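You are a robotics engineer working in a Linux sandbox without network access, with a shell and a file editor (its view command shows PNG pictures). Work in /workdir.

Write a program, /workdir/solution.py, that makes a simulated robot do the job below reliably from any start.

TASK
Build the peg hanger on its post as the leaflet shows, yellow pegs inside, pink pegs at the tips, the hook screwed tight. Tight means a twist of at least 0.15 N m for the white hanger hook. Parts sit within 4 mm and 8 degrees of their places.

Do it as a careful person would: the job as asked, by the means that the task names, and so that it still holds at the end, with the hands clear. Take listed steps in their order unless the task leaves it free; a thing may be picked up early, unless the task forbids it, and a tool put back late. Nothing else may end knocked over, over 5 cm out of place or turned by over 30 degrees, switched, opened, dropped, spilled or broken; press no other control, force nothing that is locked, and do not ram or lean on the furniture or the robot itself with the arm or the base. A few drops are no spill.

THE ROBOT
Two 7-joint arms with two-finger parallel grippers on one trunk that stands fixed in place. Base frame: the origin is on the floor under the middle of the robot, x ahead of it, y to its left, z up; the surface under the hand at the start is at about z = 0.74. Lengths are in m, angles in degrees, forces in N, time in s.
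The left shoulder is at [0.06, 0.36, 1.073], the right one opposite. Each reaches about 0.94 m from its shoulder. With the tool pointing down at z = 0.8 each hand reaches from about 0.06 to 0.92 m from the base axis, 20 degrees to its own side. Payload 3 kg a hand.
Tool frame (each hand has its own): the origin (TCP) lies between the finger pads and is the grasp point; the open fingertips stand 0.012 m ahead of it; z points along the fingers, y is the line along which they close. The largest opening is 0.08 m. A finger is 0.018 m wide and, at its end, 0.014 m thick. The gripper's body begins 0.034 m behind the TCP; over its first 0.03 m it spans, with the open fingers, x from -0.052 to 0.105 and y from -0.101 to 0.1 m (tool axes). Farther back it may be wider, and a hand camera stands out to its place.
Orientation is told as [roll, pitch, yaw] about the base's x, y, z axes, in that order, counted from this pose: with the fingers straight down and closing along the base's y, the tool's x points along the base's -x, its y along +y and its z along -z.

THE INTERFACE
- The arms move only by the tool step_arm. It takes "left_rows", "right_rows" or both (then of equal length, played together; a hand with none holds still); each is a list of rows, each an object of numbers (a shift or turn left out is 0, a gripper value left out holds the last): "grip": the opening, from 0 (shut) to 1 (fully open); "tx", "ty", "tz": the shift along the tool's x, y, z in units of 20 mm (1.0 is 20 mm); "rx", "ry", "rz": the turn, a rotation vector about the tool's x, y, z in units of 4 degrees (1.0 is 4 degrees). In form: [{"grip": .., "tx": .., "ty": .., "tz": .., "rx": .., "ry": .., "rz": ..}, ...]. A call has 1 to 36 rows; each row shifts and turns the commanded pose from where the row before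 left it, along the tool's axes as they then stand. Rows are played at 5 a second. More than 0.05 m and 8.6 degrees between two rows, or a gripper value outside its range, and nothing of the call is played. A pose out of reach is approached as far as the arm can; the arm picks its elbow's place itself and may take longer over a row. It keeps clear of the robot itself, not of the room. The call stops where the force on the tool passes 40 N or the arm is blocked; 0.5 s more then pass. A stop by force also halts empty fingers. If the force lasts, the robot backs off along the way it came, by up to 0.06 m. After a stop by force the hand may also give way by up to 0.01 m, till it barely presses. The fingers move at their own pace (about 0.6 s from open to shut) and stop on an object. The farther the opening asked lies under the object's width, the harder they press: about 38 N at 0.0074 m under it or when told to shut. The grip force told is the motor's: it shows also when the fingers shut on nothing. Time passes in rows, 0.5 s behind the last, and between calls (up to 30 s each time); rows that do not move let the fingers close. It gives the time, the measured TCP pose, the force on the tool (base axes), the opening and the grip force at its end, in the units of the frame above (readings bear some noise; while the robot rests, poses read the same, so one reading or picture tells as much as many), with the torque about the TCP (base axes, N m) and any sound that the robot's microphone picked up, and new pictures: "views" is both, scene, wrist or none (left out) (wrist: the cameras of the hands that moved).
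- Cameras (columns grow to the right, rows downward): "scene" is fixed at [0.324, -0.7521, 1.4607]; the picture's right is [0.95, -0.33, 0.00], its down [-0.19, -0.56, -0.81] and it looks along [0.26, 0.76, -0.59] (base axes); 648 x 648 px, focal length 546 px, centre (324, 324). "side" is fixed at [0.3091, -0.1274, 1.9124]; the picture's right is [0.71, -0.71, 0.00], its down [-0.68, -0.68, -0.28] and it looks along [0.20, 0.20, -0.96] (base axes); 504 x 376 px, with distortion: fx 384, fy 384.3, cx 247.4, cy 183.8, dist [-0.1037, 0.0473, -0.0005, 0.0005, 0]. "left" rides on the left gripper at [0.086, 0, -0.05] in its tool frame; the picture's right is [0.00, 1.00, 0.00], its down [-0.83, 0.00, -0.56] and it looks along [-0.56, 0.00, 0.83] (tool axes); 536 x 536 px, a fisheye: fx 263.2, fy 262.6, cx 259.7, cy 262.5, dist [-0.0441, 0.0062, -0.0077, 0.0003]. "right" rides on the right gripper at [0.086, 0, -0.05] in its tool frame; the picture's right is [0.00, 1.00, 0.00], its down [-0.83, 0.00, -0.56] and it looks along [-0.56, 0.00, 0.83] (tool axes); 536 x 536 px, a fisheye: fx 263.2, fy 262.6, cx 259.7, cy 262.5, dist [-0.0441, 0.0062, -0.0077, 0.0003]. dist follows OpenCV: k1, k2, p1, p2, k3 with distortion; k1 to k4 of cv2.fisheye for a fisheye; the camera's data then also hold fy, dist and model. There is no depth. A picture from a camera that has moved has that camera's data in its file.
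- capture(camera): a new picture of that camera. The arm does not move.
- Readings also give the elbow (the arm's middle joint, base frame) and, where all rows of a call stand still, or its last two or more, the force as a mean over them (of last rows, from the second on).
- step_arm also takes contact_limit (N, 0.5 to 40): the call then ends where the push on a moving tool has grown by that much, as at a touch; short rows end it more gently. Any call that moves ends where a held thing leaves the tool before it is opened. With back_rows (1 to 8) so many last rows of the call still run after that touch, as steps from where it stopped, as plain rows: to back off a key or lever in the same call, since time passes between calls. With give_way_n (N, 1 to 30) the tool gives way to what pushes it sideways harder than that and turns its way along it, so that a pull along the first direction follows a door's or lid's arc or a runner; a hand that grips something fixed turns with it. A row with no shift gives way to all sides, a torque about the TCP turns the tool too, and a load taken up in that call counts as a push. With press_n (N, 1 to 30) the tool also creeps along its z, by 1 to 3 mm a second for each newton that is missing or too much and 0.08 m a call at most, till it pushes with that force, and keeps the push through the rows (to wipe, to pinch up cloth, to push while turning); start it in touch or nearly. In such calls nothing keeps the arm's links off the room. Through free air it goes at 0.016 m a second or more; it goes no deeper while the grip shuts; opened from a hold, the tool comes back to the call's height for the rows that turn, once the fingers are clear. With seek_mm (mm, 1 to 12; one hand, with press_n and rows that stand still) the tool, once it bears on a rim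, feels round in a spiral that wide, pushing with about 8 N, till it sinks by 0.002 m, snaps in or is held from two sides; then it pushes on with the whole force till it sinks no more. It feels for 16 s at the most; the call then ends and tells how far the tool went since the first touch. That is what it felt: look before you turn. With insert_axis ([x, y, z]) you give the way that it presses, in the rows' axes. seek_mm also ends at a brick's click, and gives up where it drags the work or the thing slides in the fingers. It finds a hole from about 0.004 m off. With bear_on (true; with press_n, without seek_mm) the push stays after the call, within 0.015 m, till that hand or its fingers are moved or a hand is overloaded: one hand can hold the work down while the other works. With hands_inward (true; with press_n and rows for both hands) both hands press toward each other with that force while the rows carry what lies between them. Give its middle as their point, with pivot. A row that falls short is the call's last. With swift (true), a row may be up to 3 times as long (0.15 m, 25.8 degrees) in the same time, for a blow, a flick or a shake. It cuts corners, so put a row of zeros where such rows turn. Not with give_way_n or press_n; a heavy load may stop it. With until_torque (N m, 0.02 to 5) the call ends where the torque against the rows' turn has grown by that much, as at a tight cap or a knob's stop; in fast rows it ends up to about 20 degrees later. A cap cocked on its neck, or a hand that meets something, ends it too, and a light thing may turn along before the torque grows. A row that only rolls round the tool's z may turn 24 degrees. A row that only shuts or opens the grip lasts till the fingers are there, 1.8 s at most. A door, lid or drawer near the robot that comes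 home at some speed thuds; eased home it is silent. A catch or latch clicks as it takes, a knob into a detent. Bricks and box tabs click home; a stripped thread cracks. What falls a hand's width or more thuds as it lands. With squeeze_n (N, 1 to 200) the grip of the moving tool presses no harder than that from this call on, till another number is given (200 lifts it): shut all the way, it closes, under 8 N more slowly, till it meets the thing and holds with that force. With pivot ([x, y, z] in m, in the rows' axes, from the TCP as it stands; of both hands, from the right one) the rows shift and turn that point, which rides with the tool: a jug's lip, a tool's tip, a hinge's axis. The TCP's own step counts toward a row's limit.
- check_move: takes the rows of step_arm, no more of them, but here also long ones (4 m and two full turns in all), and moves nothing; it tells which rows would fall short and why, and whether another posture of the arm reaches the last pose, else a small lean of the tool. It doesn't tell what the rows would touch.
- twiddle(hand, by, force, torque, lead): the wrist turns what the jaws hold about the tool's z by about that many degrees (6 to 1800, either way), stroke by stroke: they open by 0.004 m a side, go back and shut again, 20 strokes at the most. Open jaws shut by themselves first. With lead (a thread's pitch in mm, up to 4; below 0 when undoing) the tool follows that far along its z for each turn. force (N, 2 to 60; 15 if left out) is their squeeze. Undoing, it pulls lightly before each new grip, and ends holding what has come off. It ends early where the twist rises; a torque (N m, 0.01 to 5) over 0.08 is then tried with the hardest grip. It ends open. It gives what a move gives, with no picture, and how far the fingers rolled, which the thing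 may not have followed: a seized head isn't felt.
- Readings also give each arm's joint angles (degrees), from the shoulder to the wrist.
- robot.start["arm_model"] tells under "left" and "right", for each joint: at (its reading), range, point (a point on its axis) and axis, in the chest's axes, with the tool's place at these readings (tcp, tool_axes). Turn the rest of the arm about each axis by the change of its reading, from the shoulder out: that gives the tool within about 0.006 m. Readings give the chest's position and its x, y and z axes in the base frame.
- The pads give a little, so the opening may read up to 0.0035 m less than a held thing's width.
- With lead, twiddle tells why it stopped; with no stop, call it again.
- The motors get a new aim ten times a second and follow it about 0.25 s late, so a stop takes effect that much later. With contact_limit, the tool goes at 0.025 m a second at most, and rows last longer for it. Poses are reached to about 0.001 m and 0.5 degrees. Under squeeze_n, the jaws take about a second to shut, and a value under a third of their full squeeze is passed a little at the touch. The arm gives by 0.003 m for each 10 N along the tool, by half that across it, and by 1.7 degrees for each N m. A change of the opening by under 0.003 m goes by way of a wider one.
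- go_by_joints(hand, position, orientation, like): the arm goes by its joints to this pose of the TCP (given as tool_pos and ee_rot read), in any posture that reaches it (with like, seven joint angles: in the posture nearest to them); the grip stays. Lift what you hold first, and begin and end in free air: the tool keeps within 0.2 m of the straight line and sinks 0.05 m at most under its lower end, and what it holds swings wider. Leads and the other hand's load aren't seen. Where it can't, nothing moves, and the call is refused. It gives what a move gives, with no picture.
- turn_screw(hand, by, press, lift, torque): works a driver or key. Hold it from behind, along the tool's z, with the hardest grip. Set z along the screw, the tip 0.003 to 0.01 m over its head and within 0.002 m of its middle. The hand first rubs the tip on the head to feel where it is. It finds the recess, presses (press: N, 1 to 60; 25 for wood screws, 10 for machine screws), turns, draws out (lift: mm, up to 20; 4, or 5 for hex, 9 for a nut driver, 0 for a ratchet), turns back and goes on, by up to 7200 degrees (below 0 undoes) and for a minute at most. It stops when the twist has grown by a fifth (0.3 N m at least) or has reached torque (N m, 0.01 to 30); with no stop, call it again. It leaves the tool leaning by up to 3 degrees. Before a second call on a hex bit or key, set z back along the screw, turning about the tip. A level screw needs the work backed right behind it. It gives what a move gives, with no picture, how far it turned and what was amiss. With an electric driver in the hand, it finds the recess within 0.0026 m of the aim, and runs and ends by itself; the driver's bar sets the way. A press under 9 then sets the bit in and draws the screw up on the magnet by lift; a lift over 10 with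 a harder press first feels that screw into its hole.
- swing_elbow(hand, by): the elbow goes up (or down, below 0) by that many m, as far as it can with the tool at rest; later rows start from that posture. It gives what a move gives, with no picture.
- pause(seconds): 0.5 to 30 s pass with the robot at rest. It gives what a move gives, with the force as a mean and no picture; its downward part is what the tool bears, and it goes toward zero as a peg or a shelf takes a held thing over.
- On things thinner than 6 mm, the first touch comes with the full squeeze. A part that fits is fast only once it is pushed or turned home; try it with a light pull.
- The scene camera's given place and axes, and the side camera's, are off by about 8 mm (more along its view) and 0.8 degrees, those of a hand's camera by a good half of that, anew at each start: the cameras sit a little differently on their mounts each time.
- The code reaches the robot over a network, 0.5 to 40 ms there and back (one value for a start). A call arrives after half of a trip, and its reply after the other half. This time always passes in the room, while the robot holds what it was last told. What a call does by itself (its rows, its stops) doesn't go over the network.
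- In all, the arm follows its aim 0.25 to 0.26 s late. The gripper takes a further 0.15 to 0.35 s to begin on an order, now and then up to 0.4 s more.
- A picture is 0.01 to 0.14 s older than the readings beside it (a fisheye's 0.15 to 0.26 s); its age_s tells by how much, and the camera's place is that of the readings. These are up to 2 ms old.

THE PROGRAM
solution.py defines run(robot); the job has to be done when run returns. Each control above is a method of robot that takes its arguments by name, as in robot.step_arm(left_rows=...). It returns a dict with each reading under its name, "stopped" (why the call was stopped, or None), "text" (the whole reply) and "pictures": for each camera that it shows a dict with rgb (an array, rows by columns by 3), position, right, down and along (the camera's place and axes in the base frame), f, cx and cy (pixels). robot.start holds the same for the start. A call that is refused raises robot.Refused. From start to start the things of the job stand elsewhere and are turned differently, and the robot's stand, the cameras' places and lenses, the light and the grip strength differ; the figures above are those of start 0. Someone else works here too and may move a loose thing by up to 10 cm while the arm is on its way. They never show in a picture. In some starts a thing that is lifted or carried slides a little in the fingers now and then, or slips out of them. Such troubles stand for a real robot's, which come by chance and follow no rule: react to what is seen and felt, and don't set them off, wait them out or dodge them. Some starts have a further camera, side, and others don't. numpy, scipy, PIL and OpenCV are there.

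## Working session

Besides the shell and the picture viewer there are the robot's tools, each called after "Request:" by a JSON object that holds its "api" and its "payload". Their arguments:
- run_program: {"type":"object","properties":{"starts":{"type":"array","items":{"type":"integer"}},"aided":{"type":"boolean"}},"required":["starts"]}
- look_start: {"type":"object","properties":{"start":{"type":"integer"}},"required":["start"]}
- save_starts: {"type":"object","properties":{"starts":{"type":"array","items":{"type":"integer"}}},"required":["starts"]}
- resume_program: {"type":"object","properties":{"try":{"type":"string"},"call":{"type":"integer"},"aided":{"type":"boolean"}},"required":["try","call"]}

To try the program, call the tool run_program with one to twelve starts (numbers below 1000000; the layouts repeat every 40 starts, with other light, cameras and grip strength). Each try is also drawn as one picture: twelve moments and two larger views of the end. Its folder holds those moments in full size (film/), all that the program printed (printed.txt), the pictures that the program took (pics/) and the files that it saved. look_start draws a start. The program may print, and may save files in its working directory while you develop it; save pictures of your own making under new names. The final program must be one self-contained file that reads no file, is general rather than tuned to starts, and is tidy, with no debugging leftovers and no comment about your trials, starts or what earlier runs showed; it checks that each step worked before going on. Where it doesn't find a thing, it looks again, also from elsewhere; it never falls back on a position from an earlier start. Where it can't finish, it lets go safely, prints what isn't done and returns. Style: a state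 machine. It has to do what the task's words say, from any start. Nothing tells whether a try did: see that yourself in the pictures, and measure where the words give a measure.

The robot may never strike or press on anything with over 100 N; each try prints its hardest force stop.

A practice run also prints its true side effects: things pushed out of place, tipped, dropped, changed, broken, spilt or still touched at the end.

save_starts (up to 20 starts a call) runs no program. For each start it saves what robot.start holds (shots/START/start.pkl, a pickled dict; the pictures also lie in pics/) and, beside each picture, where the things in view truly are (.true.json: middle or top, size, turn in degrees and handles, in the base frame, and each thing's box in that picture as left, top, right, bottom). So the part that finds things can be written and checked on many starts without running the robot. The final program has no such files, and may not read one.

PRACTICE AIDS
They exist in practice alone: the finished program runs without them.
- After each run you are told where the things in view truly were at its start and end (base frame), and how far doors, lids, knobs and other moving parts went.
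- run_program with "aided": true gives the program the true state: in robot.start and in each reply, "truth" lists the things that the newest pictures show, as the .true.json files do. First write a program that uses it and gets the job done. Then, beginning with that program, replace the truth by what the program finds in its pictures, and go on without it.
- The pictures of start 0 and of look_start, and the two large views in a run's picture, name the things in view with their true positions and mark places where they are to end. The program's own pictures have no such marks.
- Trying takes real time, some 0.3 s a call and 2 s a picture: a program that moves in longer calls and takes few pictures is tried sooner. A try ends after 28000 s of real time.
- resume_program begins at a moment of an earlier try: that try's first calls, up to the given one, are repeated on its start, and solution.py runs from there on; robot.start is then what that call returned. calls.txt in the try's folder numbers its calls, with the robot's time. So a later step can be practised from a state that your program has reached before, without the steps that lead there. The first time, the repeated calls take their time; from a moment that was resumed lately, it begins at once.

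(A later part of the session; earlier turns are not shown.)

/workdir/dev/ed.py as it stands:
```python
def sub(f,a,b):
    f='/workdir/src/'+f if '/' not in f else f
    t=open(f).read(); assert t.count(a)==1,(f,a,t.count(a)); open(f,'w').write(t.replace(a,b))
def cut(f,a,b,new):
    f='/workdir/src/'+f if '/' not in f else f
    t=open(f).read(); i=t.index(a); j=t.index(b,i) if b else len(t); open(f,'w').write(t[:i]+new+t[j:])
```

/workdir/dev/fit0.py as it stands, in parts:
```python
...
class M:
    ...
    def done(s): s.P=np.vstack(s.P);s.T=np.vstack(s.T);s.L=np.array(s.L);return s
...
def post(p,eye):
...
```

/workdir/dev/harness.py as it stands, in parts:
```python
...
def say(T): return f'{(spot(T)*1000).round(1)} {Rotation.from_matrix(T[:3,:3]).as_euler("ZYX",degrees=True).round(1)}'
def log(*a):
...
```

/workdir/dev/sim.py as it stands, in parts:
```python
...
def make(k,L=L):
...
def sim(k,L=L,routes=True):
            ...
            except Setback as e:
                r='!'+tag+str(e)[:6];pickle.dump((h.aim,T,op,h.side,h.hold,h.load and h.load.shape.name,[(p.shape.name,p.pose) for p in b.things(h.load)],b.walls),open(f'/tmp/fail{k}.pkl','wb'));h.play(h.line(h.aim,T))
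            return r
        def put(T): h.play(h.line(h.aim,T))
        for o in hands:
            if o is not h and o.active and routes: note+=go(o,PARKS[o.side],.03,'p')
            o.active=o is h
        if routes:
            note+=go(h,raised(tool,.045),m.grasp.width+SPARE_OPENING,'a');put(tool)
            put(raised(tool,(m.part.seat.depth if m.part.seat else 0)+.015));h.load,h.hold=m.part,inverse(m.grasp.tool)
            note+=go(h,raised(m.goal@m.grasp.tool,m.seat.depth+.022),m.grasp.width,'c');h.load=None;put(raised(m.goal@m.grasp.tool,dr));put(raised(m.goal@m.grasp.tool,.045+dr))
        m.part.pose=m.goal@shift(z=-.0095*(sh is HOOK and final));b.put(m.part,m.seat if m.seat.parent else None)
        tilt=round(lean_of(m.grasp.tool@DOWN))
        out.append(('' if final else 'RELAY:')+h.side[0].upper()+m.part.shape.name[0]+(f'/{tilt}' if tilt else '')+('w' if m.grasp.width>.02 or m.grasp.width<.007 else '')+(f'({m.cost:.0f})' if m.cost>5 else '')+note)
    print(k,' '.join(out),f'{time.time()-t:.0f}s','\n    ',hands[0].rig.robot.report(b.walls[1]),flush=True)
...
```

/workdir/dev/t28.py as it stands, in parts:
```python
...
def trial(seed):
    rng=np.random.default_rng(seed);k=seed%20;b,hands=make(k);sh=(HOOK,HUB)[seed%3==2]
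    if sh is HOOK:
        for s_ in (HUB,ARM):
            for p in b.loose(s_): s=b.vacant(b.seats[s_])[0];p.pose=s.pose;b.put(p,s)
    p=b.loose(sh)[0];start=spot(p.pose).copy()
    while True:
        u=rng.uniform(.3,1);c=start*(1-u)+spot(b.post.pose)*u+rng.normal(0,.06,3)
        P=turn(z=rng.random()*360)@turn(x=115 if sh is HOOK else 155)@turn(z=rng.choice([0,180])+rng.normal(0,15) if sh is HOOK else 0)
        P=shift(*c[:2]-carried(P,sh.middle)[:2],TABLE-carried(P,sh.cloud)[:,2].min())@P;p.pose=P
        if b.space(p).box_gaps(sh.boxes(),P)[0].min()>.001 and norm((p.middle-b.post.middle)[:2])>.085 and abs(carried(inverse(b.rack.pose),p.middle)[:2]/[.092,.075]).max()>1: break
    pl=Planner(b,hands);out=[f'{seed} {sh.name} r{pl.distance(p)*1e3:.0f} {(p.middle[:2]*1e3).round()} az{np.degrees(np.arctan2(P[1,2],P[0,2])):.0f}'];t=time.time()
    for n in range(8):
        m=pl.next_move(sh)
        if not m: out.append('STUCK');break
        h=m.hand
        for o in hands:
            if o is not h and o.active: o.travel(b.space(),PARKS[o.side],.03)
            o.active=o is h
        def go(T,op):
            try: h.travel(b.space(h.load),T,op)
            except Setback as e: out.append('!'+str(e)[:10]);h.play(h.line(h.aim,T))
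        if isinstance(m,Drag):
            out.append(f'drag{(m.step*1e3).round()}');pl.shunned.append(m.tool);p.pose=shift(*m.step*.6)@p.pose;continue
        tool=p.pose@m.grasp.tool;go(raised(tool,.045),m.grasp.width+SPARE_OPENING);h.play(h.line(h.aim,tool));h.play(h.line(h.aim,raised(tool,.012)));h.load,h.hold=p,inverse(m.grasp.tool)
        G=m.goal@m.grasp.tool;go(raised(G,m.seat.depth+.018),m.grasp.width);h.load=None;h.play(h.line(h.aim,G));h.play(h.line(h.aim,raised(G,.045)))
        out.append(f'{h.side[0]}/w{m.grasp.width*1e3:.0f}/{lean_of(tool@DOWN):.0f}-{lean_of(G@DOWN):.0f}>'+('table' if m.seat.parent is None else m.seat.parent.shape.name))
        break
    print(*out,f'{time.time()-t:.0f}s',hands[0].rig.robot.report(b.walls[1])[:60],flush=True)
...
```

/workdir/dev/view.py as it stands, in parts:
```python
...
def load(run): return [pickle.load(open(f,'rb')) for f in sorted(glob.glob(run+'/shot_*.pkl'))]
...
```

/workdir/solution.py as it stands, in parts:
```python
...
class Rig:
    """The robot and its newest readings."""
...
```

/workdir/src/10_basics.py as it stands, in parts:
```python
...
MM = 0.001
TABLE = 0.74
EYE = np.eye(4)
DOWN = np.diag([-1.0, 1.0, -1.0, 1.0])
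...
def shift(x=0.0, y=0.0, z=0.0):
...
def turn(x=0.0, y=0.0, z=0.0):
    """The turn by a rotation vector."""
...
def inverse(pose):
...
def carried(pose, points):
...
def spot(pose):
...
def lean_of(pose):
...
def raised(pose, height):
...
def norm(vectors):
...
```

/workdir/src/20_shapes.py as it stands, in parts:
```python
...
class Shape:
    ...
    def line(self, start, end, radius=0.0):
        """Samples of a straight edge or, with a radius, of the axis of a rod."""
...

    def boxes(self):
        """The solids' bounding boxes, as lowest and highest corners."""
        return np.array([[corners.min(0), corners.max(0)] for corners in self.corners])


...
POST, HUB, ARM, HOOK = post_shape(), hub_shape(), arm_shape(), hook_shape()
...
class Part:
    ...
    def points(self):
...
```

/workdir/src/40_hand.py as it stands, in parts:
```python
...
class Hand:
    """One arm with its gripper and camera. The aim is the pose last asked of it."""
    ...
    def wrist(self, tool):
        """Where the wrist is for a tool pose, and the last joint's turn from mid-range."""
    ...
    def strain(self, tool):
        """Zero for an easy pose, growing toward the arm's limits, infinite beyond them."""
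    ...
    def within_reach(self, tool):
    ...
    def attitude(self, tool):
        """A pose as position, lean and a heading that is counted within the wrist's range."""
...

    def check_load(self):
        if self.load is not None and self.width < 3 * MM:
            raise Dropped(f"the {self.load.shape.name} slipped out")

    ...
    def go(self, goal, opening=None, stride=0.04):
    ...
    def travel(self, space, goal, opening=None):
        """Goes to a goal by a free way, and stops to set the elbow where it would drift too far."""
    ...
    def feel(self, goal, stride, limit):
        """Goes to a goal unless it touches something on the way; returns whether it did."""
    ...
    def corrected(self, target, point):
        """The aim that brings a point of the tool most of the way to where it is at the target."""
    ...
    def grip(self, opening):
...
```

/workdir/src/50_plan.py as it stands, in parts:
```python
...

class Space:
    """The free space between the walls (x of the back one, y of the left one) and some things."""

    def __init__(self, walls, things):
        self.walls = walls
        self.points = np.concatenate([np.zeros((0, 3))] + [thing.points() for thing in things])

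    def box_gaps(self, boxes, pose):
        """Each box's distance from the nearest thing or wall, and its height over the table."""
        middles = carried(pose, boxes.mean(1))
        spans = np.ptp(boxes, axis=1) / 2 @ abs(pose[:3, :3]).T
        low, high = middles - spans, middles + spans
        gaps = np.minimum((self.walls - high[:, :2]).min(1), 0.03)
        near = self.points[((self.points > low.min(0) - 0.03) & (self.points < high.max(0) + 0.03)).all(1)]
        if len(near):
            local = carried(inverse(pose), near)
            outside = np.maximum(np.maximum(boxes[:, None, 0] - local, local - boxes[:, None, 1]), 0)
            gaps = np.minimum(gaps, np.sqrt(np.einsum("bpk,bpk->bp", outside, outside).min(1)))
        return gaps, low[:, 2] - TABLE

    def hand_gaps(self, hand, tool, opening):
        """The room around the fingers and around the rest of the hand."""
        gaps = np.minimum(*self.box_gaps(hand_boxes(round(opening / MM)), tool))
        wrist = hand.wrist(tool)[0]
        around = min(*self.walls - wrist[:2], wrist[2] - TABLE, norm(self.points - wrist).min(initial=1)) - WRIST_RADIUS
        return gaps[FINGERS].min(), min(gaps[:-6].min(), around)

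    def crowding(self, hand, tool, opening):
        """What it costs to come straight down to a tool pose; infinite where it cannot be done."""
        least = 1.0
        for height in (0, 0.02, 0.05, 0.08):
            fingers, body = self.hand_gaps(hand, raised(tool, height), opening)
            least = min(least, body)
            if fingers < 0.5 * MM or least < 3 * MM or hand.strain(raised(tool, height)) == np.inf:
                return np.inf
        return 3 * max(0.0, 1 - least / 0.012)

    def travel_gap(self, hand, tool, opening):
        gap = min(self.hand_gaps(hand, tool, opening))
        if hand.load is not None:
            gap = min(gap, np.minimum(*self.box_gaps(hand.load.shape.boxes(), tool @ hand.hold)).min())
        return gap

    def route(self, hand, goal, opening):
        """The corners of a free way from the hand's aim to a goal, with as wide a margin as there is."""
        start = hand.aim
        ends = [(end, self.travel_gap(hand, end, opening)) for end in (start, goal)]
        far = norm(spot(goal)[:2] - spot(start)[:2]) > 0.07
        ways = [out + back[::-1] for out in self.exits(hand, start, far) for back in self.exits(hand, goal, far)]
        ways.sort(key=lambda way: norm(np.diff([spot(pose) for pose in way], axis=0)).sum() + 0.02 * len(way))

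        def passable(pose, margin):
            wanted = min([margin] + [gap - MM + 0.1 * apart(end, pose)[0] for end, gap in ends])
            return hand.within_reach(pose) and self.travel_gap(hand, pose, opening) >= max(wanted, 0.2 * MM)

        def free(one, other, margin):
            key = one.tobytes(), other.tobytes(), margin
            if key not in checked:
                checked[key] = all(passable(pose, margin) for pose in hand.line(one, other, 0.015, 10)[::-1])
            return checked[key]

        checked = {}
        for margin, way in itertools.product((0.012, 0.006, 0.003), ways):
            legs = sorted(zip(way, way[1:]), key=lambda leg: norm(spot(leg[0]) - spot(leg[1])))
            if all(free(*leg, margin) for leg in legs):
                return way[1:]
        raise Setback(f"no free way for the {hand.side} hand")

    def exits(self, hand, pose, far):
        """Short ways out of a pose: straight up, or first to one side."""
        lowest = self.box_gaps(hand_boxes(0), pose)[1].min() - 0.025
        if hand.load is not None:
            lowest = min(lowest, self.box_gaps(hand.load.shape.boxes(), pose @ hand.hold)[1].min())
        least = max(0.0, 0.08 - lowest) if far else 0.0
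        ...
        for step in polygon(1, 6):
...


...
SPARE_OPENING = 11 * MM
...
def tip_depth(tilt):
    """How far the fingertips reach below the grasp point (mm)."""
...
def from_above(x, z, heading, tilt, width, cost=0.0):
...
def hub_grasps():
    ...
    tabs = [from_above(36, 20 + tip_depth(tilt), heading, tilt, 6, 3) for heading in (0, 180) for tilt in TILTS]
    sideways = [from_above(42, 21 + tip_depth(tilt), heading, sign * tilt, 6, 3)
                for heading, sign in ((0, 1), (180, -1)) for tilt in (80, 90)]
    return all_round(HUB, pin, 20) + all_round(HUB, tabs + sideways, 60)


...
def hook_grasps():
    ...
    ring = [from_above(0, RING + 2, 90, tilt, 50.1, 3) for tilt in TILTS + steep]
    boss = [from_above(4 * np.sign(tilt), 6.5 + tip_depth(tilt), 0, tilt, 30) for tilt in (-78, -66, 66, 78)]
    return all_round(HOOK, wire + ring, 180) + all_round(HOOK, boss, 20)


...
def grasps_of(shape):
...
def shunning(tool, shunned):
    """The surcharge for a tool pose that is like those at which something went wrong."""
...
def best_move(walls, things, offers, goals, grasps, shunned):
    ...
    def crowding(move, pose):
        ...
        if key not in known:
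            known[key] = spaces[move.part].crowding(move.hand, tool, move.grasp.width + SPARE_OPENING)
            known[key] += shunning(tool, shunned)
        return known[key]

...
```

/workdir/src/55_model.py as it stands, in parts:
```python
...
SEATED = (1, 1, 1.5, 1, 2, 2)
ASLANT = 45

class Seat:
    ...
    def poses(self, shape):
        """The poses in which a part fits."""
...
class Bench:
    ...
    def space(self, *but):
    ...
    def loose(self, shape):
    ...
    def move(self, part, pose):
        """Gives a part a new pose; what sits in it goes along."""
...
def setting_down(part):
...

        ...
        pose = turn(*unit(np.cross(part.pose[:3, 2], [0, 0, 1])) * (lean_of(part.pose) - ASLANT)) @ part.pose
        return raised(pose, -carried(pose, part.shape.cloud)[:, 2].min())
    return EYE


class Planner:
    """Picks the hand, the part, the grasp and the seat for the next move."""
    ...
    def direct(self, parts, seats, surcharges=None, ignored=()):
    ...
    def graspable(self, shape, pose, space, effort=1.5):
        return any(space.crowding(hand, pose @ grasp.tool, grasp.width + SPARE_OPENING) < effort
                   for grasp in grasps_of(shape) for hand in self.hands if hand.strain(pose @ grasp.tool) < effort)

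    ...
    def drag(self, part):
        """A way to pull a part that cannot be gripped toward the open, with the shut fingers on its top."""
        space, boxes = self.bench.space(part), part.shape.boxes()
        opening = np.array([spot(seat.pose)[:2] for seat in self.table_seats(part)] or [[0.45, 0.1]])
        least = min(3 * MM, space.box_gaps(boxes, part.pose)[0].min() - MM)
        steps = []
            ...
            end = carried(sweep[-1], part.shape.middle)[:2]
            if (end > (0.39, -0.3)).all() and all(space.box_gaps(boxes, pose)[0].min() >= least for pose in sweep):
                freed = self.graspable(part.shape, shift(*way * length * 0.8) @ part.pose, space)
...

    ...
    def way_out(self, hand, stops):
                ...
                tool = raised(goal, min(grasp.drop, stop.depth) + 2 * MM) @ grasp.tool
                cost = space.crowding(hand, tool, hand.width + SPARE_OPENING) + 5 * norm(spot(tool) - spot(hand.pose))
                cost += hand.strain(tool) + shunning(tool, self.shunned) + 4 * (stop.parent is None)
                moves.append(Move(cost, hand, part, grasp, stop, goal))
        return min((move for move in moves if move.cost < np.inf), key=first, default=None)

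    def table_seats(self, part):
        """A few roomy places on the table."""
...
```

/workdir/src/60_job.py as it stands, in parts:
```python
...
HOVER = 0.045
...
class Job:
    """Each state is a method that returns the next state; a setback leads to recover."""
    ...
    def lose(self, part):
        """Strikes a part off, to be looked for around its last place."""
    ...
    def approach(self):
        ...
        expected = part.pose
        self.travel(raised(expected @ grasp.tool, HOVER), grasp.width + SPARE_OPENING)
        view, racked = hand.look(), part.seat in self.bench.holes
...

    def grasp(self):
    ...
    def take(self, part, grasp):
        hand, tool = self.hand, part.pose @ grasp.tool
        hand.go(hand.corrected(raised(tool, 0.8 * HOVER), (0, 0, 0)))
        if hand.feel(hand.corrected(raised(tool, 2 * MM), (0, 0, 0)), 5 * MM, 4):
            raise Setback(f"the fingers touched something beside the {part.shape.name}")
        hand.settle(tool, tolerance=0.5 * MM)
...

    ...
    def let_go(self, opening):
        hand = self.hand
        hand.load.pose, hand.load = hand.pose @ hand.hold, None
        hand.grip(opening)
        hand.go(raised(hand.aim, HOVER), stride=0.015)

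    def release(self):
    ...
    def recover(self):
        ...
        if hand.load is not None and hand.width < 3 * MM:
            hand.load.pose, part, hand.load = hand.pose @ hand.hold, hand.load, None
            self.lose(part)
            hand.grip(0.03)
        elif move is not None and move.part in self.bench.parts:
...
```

```bash
cd /workdir/dev; cat > /tmp/e.py <<'E'
from ed import *
sub('50_plan.py','''    sideways = [from_above(42, 21 + tip_depth(tilt), heading, sign * tilt, 6, 3)
                for heading, sign in ((0, 1), (180, -1)) for tilt in (80, 90)]
''','''    sideways = [from_above(44, 32, heading, sign * tilt, 6, 3)
                for heading, sign in ((0, 1), (180, -1)) for tilt in (90, 104)]
''')
sub('50_plan.py','for tilt in (-78, -66, 66, 78)]','for tilt in (-68, 68)]')
sub('50_plan.py','''    def hand_gaps(self, hand, tool, opening):''','''    def part_gap(self, shape, pose):
        """A part's distance from the nearest thing or wall."""
        corners = carried(pose, np.concatenate(shape.corners))
        near = carried(inverse(pose), self.near(corners.min(0), corners.max(0)))
        gaps = [(near @ normals.T - depths).max(1).min(initial=0.03) for normals, depths, _, _ in shape.solids]
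        return min(*gaps, (self.walls - corners[:, :2]).min())

    def hand_gaps(self, hand, tool, opening):''')
sub('50_plan.py','''        near = self.points[((self.points > low.min(0) - 0.03) & (self.points < high.max(0) + 0.03)).all(1)]
''','''        near = self.near(low.min(0), high.max(0))
''')
sub('50_plan.py','''    def box_gaps(self, boxes, pose):''','''    def near(self, low, high):
        return self.points[((self.points > low - 0.03) & (self.points < high + 0.03)).all(1)]

    def box_gaps(self, boxes, pose):''')
sub('50_plan.py','''            gap = min(gap, np.minimum(*self.box_gaps(hand.load.shape.boxes(), tool @ hand.hold)).min())
''','''            shape, pose = hand.load.shape, tool @ hand.hold
            gap = min(gap, self.part_gap(shape, pose), shape.bottom(pose) - TABLE)
''')
sub('50_plan.py','self.box_gaps(hand.load.shape.boxes(), pose @ hand.hold)[1].min())','hand.load.shape.bottom(pose @ hand.hold) - TABLE)')
sub('20_shapes.py','''    def boxes(self):''','''    def bottom(self, pose):
        return carried(pose, self.cloud)[:, 2].min()

    def boxes(self):''')
sub('55_model.py','-carried(pose, part.shape.cloud)[:, 2].min())','-part.shape.bottom(pose))')
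sub('55_model.py','''        space, boxes = self.bench.space(part), part.shape.boxes()
''','''        space = self.bench.space(part)
''')
sub('55_model.py','space.box_gaps(boxes, part.pose)[0].min() - MM)','space.part_gap(part.shape, part.pose) - MM)')
sub('55_model.py','space.box_gaps(boxes, pose)[0].min() >= least','space.part_gap(part.shape, pose) >= least')
sub('50_plan.py','self.travel_gap(hand, pose, opening) >= max(wanted, 0.2 * MM)','self.travel_gap(hand, pose, opening) >= max(wanted, least)')
sub('50_plan.py','''        far = norm(spot(goal)[:2] - spot(start)[:2]) > 0.07
''','''        least = min(0.2 * MM, ends[0][1])
        far = norm(spot(goal)[:2] - spot(start)[:2]) > 0.07
''')
E
python /tmp/e.py 2>&1 || PYTHONPATH=/workdir/dev python /tmp/e.py
cat > x_drop.py <<'E'

# practice drops: open the fingers on the way, as a slip would
_RNG = [None]; _PLAN = {}; _ARM = [None]
_WIN = {"hub": (0.035, 0.11), "arm": (0.04, 0.13), "hook": (0.05, 0.2), "yellow peg": (0.08, 0.3), "pink peg": (0.08, 0.3)}
_carry = Job.carry
def carry(self):
    if _RNG[0] is None:
        _RNG[0] = r = np.random.default_rng(int(1e4 * abs(self.rig.robot.start["left_tool_pos"][0]) + 1e7 * abs(self.rig.robot.start["right_tool_pos"][1])))
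        _PLAN.update(DROPS(r)); log("PLAN", _PLAN)
    name = self.hand.load.shape.name
    if name in _PLAN and _PLAN[name] and self.move.seat.parent is not None and self.move.seat not in self.bench.holes:
        _PLAN[name][0] -= 1
        if _PLAN[name][0] < 0:
            _PLAN[name].pop(0); _ARM[0] = (spot(self.bench.post.pose), _RNG[0].uniform(*_WIN[name]))
    try: return _carry(self)
    finally: _ARM[0] = None
Job.carry = carry
_call3 = Rig.call
_play = Hand.play
def play(self, poses, opening=None, **options):
    if _ARM[0] and self.load is not None:
        c, r = _ARM[0]
        d = [norm((carried(p @ self.hold, self.load.shape.middle) - c)[:2]) for p in poses[:36]]
        k = next((i for i, x in enumerate(d) if x < r), None)
        if k is not None:
            _ARM[0] = None; w = self.width; k = max(0, k - 1)
            log("DROP", self.load.shape.name, say(poses[k] @ self.hold), "r", round(d[k] * 1e3))
            def call(rig, control, **a):
                rows = a[self.side + "_rows"]; rows[k]["grip"] = float((w + 0.006) / 0.08)
                Rig.call = _call3
                n = min(len(rows), k + 5)
                _call3(rig, control, **{self.side + "_rows": rows[:n]})
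                return _call3(rig, control, **{self.side + "_rows": [{"grip": 0.0}]})
            Rig.call = call
    return _play(self, poses, opening, **options)
Hand.play = play
E
cat > x_plan1.py <<'E'
def DROPS(r):
    return {"hub": [0] * (r.random() < 0.35), "arm": [int(r.integers(1, 6))], "hook": [0], "yellow peg": [int(r.integers(0, 3)), int(r.integers(0, 2))], "pink peg": [int(r.integers(0, 3)), 1]}
E
export OMP_NUM_THREADS=1 OPENBLAS_NUM_THREADS=1; (timeout 400 python t28.py 0 9 > g1.txt 2>&1 &) ; timeout 400 python t28.py 12 21 > g2.txt 2>&1; sleep 15; cat g1.txt g2.txt | sed 's/drag\[[^]]*\]/D/g' | cut -c1-120
```

```text
Traceback (most recent call last):
  File "/tmp/e.py", line 1, in <module>
    from ed import *
ModuleNotFoundError: No module named 'ed'
0 hook r398 [ 861. -194.] az132 !no free wa r/w30/48-24>table 5s  |l wall 268 sw 2 q1 3 marg 38 err 0 |r sw 4 q1 65 marg
1 hook r128 [819.  83.] az22 D D D D D D D D 42s  |l wall 636 sw 0 q1 0 marg 0 err 0 |r sw 26 q1 27 marg 36 e
2 hub r98 [642. -47.] az126 D D D D D D D D 88s  |l wall 542 sw 0 q1 0 marg 0 err 0 |r sw 17 q1 15 marg 38 e
3 hook r143 [660. -93.] az143 D D D D D D D D 87s  |l wall 134 sw 10 q1 15 marg 38 err 0 |r sw 14 q1 11 marg 3
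4 hook r142 [741. -38.] az82 D D D D D !no free wa l/w30/47-23>table 45s  |l wall 210 sw 12 q1 27 marg 38 err 0 |r sw 10
5 hub r85 [587.   5.] az-83 D D D D D D D D 83s  |l wall 526 sw 0 q1 0 marg 0 err 0 |r sw 13 q1 9 marg 38 er
6 hook r311 [ 838. -205.] az153 D !no free wa r/w30/47-23>table 11s  |l wall 164 sw 4 q1 6 marg 38 err 0 |r sw 20 q1 19 
12 hook r194 [741. -27.] az105 D D !no free wa r/w30/47-23>table 18s  |l wall 268 sw 3 q1 6 marg 38 err 0 |r sw 31 q1 32
13 hook r169 [544. 128.] az-62 D !no free wa l/w30/50-27>table 15s  |l wall 255 sw 12 q1 22 marg 12 err 0 |r sw 12 q1 9 
14 hub r114 [705. -54.] az151 D D D D D D D D 89s  |l wall 132 sw 12 q1 18 marg 38 err 0 |r sw 0 q1 0 marg 0 e
15 hook r182 [ 775. -120.] az116 D D D D D D D !no free wa !the left h l/w30/52-29>table 61s  |l wall 39 sw 49 q1 67 mar
16 hook r115 [756.  86.] az134 D D D D D D !no free wa l/w30/52-29>table 61s  |l wall 122 sw 27 q1 97 marg 11 err 0 |r s
17 hub r115 [598.  53.] az-84 D D D D D D D D 68s  |l wall 640 sw 0 q1 0 marg 0 err 0 |r sw 18 q1 16 marg 38 e
18 hook r123 [618. -66.] az-101 D D !no free wa l/w30/47-23>table 21s  |l wall 135 sw 17 q1 38 marg 38 err 0 |r sw 18 q1
19 hook r194 [853. -31.] az22 D D D D D D D !no free wa l/w30/50-28>table 46s  |l wall 224 sw 19 q1 24 marg 38 err 0 |r 
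```

```bash
cd /workdir/dev; export OMP_NUM_THREADS=1 OPENBLAS_NUM_THREADS=1; grep -c part_gap ../src/50_plan.py; cat > t29.py <<'E'
from sim import *
for sh,lean in ((HOOK,115),(HUB,155)):
  for az in (0,90,180,270):
    b,hands=make(0);pl=Planner(b,hands);p=b.loose(sh)[0]
    P=turn(z=az)@turn(x=lean);p.pose=P=shift(*[.5,.0]-carried(P,sh.middle)[:2],TABLE-sh.bottom(P))@P
    b.parts=[p];b.rack=None;sp=b.space(p);S=pl.table_seats(p);m=pl.direct([p],S,dict.fromkeys(S,0.))
    ok=[(h.side[0],round(g.width*1e3),round(lean_of(g.tool@DOWN))) for h in hands for g in grasps_of(sh) if sp.crowding(h,P@g.tool,g.width+SPARE_OPENING)<np.inf]
    print(sh.name,az,len(ok),ok[:3],m and (m.cost,lean_of(m.goal),round(sh.bottom(m.goal),4)))
    if m:
        h=m.hand;h.load,h.hold=p,inverse(m.grasp.tool);G=raised(m.goal@m.grasp.tool,.018);A=raised(P@m.grasp.tool,.012);h.aim=A
        print('   ',[(round(sp.travel_gap(h,T,m.grasp.width)*1e3),int(h.within_reach(T))) for T in h.line(raised(A,.08),raised(G,.08),.03,15)],round(sp.travel_gap(h,A,m.grasp.width)*1e3),round(sp.travel_gap(h,G,m.grasp.width)*1e3))
E
python t29.py | cut -c1-220
```

```text
2
hook 0 4 [('l', 30, 68), ('l', 30, 68), ('r', 30, 68)] (np.float64(8.300601821311785), np.float64(45.00000000007724), np.float64(0.74))
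    [(30, 1), (30, 1), (30, 1), (30, 1), (30, 1)] 12 18
hook 90 4 [('l', 30, 68), ('l', 30, 68), ('r', 30, 68)] (np.float64(8.300601821311785), np.float64(45.00000000007724), np.float64(0.74))
    [(30, 1), (30, 1), (30, 1), (30, 1), (30, 1)] 12 18
hook 180 4 [('l', 30, 68), ('l', 30, 68), ('r', 30, 68)] (np.float64(8.300601821311785), np.float64(45.00000000007724), np.float64(0.74))
    [(30, 1), (30, 1), (30, 1), (30, 1), (30, 1)] 12 18
hook 270 4 [('l', 30, 68), ('l', 30, 68), ('r', 30, 68)] (np.float64(8.300601821311785), np.float64(45.00000000007724), np.float64(0.74))
    [(30, 1), (30, 1), (30, 1), (30, 1), (30, 1)] 12 18
hub 0 2 [('l', 6, 104), ('r', 6, 104)] None
hub 90 1 [('r', 6, 104)] None
hub 180 1 [('r', 6, 104)] None
hub 270 4 [('l', 6, 104), ('l', 6, 104), ('r', 6, 104)] None
```

```bash
cd /workdir/dev; export OMP_NUM_THREADS=1 OPENBLAS_NUM_THREADS=1; sed -i 's/^ASLANT = 45/ASLANT = 55/' ../src/55_model.py; python t29.py | grep -A1 hub | cut -c1-200; cat > t30.py <<'E'
import t28,lib
from t28 import *
_r=Space.route
def r(s,h,goal,op):
    try: return _r(s,h,goal,op)
    except Setback:
        print('load',h.load and h.load.shape.name,[ (say(T),round(s.travel_gap(h,T,op)*1e3,1),h.attitude(T)[3:].round(),round(h.wrist(T)[1])) for T in (h.aim,goal)])
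        print([(round(s.travel_gap(h,T,op)*1e3),round(norm(h.wrist(T)[0]-h.shoulder)*1e3),round(h.wrist(T)[1])) for T in h.line(raised(h.aim,.1),raised(goal,.1),.05,20)]);raise
Space.route=r
for s in sys.argv[1:]: trial(int(s))
E
python t30.py 0 13 | cut -c1-330
```

```text
hub 0 2 [('l', 6, 104), ('r', 6, 104)] (np.float64(17.86913555578001), np.float64(55.00000000023661), np.float64(0.74))
    [(30, 1), (30, 1), (30, 1), (30, 1), (30, 1), (30, 1), (30, 1)] 12 18
hub 90 1 [('r', 6, 104)] (np.float64(17.86913555578001), np.float64(55.00000000023661), np.float64(0.74))
    [(30, 1), (30, 1), (30, 1), (30, 1), (30, 1), (30, 1), (30, 1)] 12 18
hub 180 1 [('r', 6, 104)] (np.float64(17.86913555578001), np.float64(55.00000000023661), np.float64(0.74))
    [(30, 1), (30, 1), (30, 1), (30, 1), (30, 1), (30, 1), (30, 1)] 12 18
hub 270 4 [('l', 6, 104), ('l', 6, 104), ('r', 6, 104)] (np.float64(17.86913555578001), np.float64(55.00000000023661), np.float64(0.74))
    [(30, 1), (30, 1), (30, 1), (30, 1), (30, 1), (30, 1), (30, 1)] 12 18
load None [('[ 639.3 -260.6 1070.9] [180.   0. 180.]', np.float64(30.0), array([ 0.,  0.,  0., -0.]), -55), ('[ 875.6 -211.4  822.8] [ -53.1  -46.7 -168.6]', np.float64(0.0), array([-29., -38.,  -0., 132.]), 51)]
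[(30, 582, -38), (30, 580, -22), (30, 581, -7), (30, 587, 8), (30, 597, 21), (30, 612, 34), (30, 631, 46), (30, 655, 57)]
0 hook r398 [ 861. -194.] az132 !no free wa r/w30/48-15>table 8s  |l wall 268 sw 2 q1 3 marg 38 err 0 |r sw 9 q1 57 marg 30 e
load None [('[ 445.8  265.3 1018.4] [180.   0. 180.]', np.float64(30.0), array([0., 0., 0., 0.]), 59), ('[493.2 131.9 825.7] [127.  -45.7 157.2]', np.float64(0.0), array([ 50.,   6.,   0., -63.]), 18)]
[(30, 407, 49), (30, 422, 40), (30, 447, 31), (30, 482, 21), (30, 524, 11)]
13 hook r169 [544. 128.] az-62 drag[-65. -27.] !no free wa l/w30/50-20>table 15s  |l wall 255 sw 12 q1 22 marg 42 err 0 |r sw 12 q1 9 marg 38
```

```bash
cd /workdir/dev; export OMP_NUM_THREADS=1 OPENBLAS_NUM_THREADS=1; cat > /tmp/e.py <<'E'
from ed import *
sub('50_plan.py','''class Space:
''','''def backed(tool, pose, distance):
    """A tool pose on its way to a part in this pose: from above if that is upright, else along the fingers."""
    return raised(tool, distance) if lean_of(pose) < 20 else tool @ shift(z=-distance)


class Space:
''')
cut('50_plan.py','''    def crowding(self, hand, tool, opening):''','''        return 3 * max''','''    def crowding(self, hand, tool, opening, pose=EYE):
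        """What it costs to bring the tool to a part in this pose; infinite where it cannot be done."""
        least = 1.0
        for distance in (0, 0.02, 0.05, 0.08):
            passed = backed(tool, pose, distance)
            if hand.strain(passed) == np.inf:
                return np.inf
            fingers, body = self.hand_gaps(hand, passed, opening)
            least = min(least, body)
            if fingers < 0.5 * MM or least < 3 * MM:
                return np.inf
''')
sub('50_plan.py','move.grasp.width + SPARE_OPENING)\n            known','move.grasp.width + SPARE_OPENING, pose)\n            known')
sub('55_model.py','space.crowding(hand, pose @ grasp.tool, grasp.width + SPARE_OPENING) < effort','space.crowding(hand, pose @ grasp.tool, grasp.width + SPARE_OPENING, pose) < effort')
sub('55_model.py','''                cost = space.crowding(hand, tool, hand.width + SPARE_OPENING) + 5 * norm(spot(tool) - spot(hand.pose))
                cost += hand.strain(tool) + shunning(tool, self.shunned) + 4 * (stop.parent is None)
''','''                cost = space.crowding(hand, tool, hand.width + SPARE_OPENING, goal) + hand.strain(tool)
                cost += 5 * norm(spot(tool) - spot(hand.pose)) + shunning(tool, self.shunned) + 4 * (stop.parent is None)
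''')
sub('60_job.py','self.travel(raised(expected @ grasp.tool, HOVER), grasp.width + SPARE_OPENING)','self.travel(backed(expected @ grasp.tool, expected, HOVER), grasp.width + SPARE_OPENING)')
sub('60_job.py','''        hand.go(hand.corrected(raised(tool, 0.8 * HOVER), (0, 0, 0)))
        if hand.feel(hand.corrected(raised(tool, 2 * MM), (0, 0, 0)), 5 * MM, 4):
''','''        hand.go(hand.corrected(backed(tool, part.pose, 0.8 * HOVER), (0, 0, 0)))
        if hand.feel(hand.corrected(backed(tool, part.pose, 2 * MM), (0, 0, 0)), 5 * MM, 4):
''')
sub('60_job.py','''        hand = self.hand
        hand.load.pose, hand.load = hand.pose @ hand.hold, None
        hand.grip(opening)
        hand.go(raised(hand.aim, HOVER), stride=0.015)
''','''        hand = self.hand
        pose = hand.unload().pose
        hand.grip(opening)
        hand.go(backed(hand.aim, pose, HOVER), stride=0.015)
''')
sub('60_job.py','''        hand.load.pose, hand.load = hand.pose @ hand.hold, None
        hand.aim = hand.pose
''','''        hand.unload()
        hand.aim = hand.pose
''')
sub('60_job.py','''            hand.load.pose, part, hand.load = hand.pose @ hand.hold, hand.load, None
            self.lose(part)
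''','''            self.lose(hand.unload())
''')
sub('40_hand.py','''    def check_load(self):''','''    def unload(self):
        """Notes that the load stays where it is now; returns it."""
        part, self.load = self.load, None
        part.pose = self.pose @ self.hold
        return part

    def check_load(self):''')
E
PYTHONPATH=. python /tmp/e.py; sed -i 's/go(raised(tool,.045),m.grasp.width+SPARE_OPENING)/go(backed(tool,p.pose,.045),m.grasp.width+SPARE_OPENING)/' t20.py t28.py; sed -i 's/go(h,raised(tool,.045),m.grasp.width/go(h,backed(tool,m.part.pose,.045),m.grasp.width/' sim.py
(timeout 450 python t28.py 0 9 > g1.txt 2>&1 &) ; timeout 450 python t28.py 12 21 > g2.txt 2>&1; sleep 15; cat g1.txt g2.txt | sed 's/drag\[[^]]*\]/D/g' | cut -c1-100
```

```text
0 hook r398 [ 861. -194.] az132 r/w30/48-15>table 4s  |l wall 268 sw 2 q1 3 marg 38 err 0 |r sw 10 q
1 hook r128 [819.  83.] az22 D D D D D D D D 54s  |l wall 636 sw 0 q1 0 marg 0 err 0 |r sw 26 q1 27 
2 hub r98 [642. -47.] az126 D l/w6/55-57>table 26s  |l wall 136 sw 14 q1 43 marg 20 err 0 |r sw 17 q
3 hook r143 [660. -93.] az143 D D D D D D D D 99s  |l wall 134 sw 10 q1 15 marg 38 err 0 |r sw 14 q1
4 hook r142 [741. -38.] az82 D D D D D l/w30/47-14>table 46s  |l wall 210 sw 11 q1 28 marg 38 err 0 
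5 hub r85 [587.   5.] az-83 D D D l/w6/55-57>table 46s  |l wall 179 sw 47 q1 36 marg 3 err 0 |r sw 1
6 hook r311 [ 838. -205.] az153 D r/w30/47-13>table 14s  |l wall 164 sw 4 q1 6 marg 38 err 0 |r sw 1
7 hook r129 [761. -69.] az18 D D D D D D D l/w30/48-15>table 63s  |l wall 164 sw 9 q1 25 marg 38 err
8 hub r112 [695.  -7.] az-157 D l/w6/55-57>table 31s  |l wall 210 sw 13 q1 53 marg 28 err 0 |r sw 20
12 hook r194 [741. -27.] az105 D D D r/w30/47-13>table 29s  |l wall 268 sw 3 q1 6 marg 38 err 0 |r s
13 hook r169 [544. 128.] az-62 D l/w30/50-20>table 13s  |l wall 255 sw 14 q1 24 marg 42 err 0 |r sw 
14 hub r114 [705. -54.] az151 D D D D r/w6/55-57>table 69s  |l wall 132 sw 12 q1 18 marg 38 err 0 |r
15 hook r182 [ 775. -120.] az116 D D D D D D r/w30/47-13>table 63s  |l wall 130 sw 12 q1 17 marg 38 
16 hook r115 [756.  86.] az134 D D D D D D l/w30/52-23>table 59s  |l wall 284 sw 27 q1 22 marg 25 er
17 hub r115 [598.  53.] az-84 D l/w6/55-57>table 20s  |l wall 291 sw 23 q1 104 marg 9 err 0 |r sw 18
18 hook r123 [618. -66.] az-101 D D !no free wa l/w30/47-14>table 26s  |l wall 93 sw 18 q1 64 marg 3
19 hook r194 [853. -31.] az22 D D D D D D D l/w30/50-21>table 48s  |l wall 216 sw 19 q1 40 marg 25 e
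20 hub r191 [744. -22.] az-91 D D D D D D D D 79s  |l wall 268 sw 2 q1 3 marg 38 err 0 |r sw 9 q1 5 
```

```bash
cd /workdir && python dev/build.py dev dev/x_drop.py dev/x_plan1.py
```

```text
2320 lines
```

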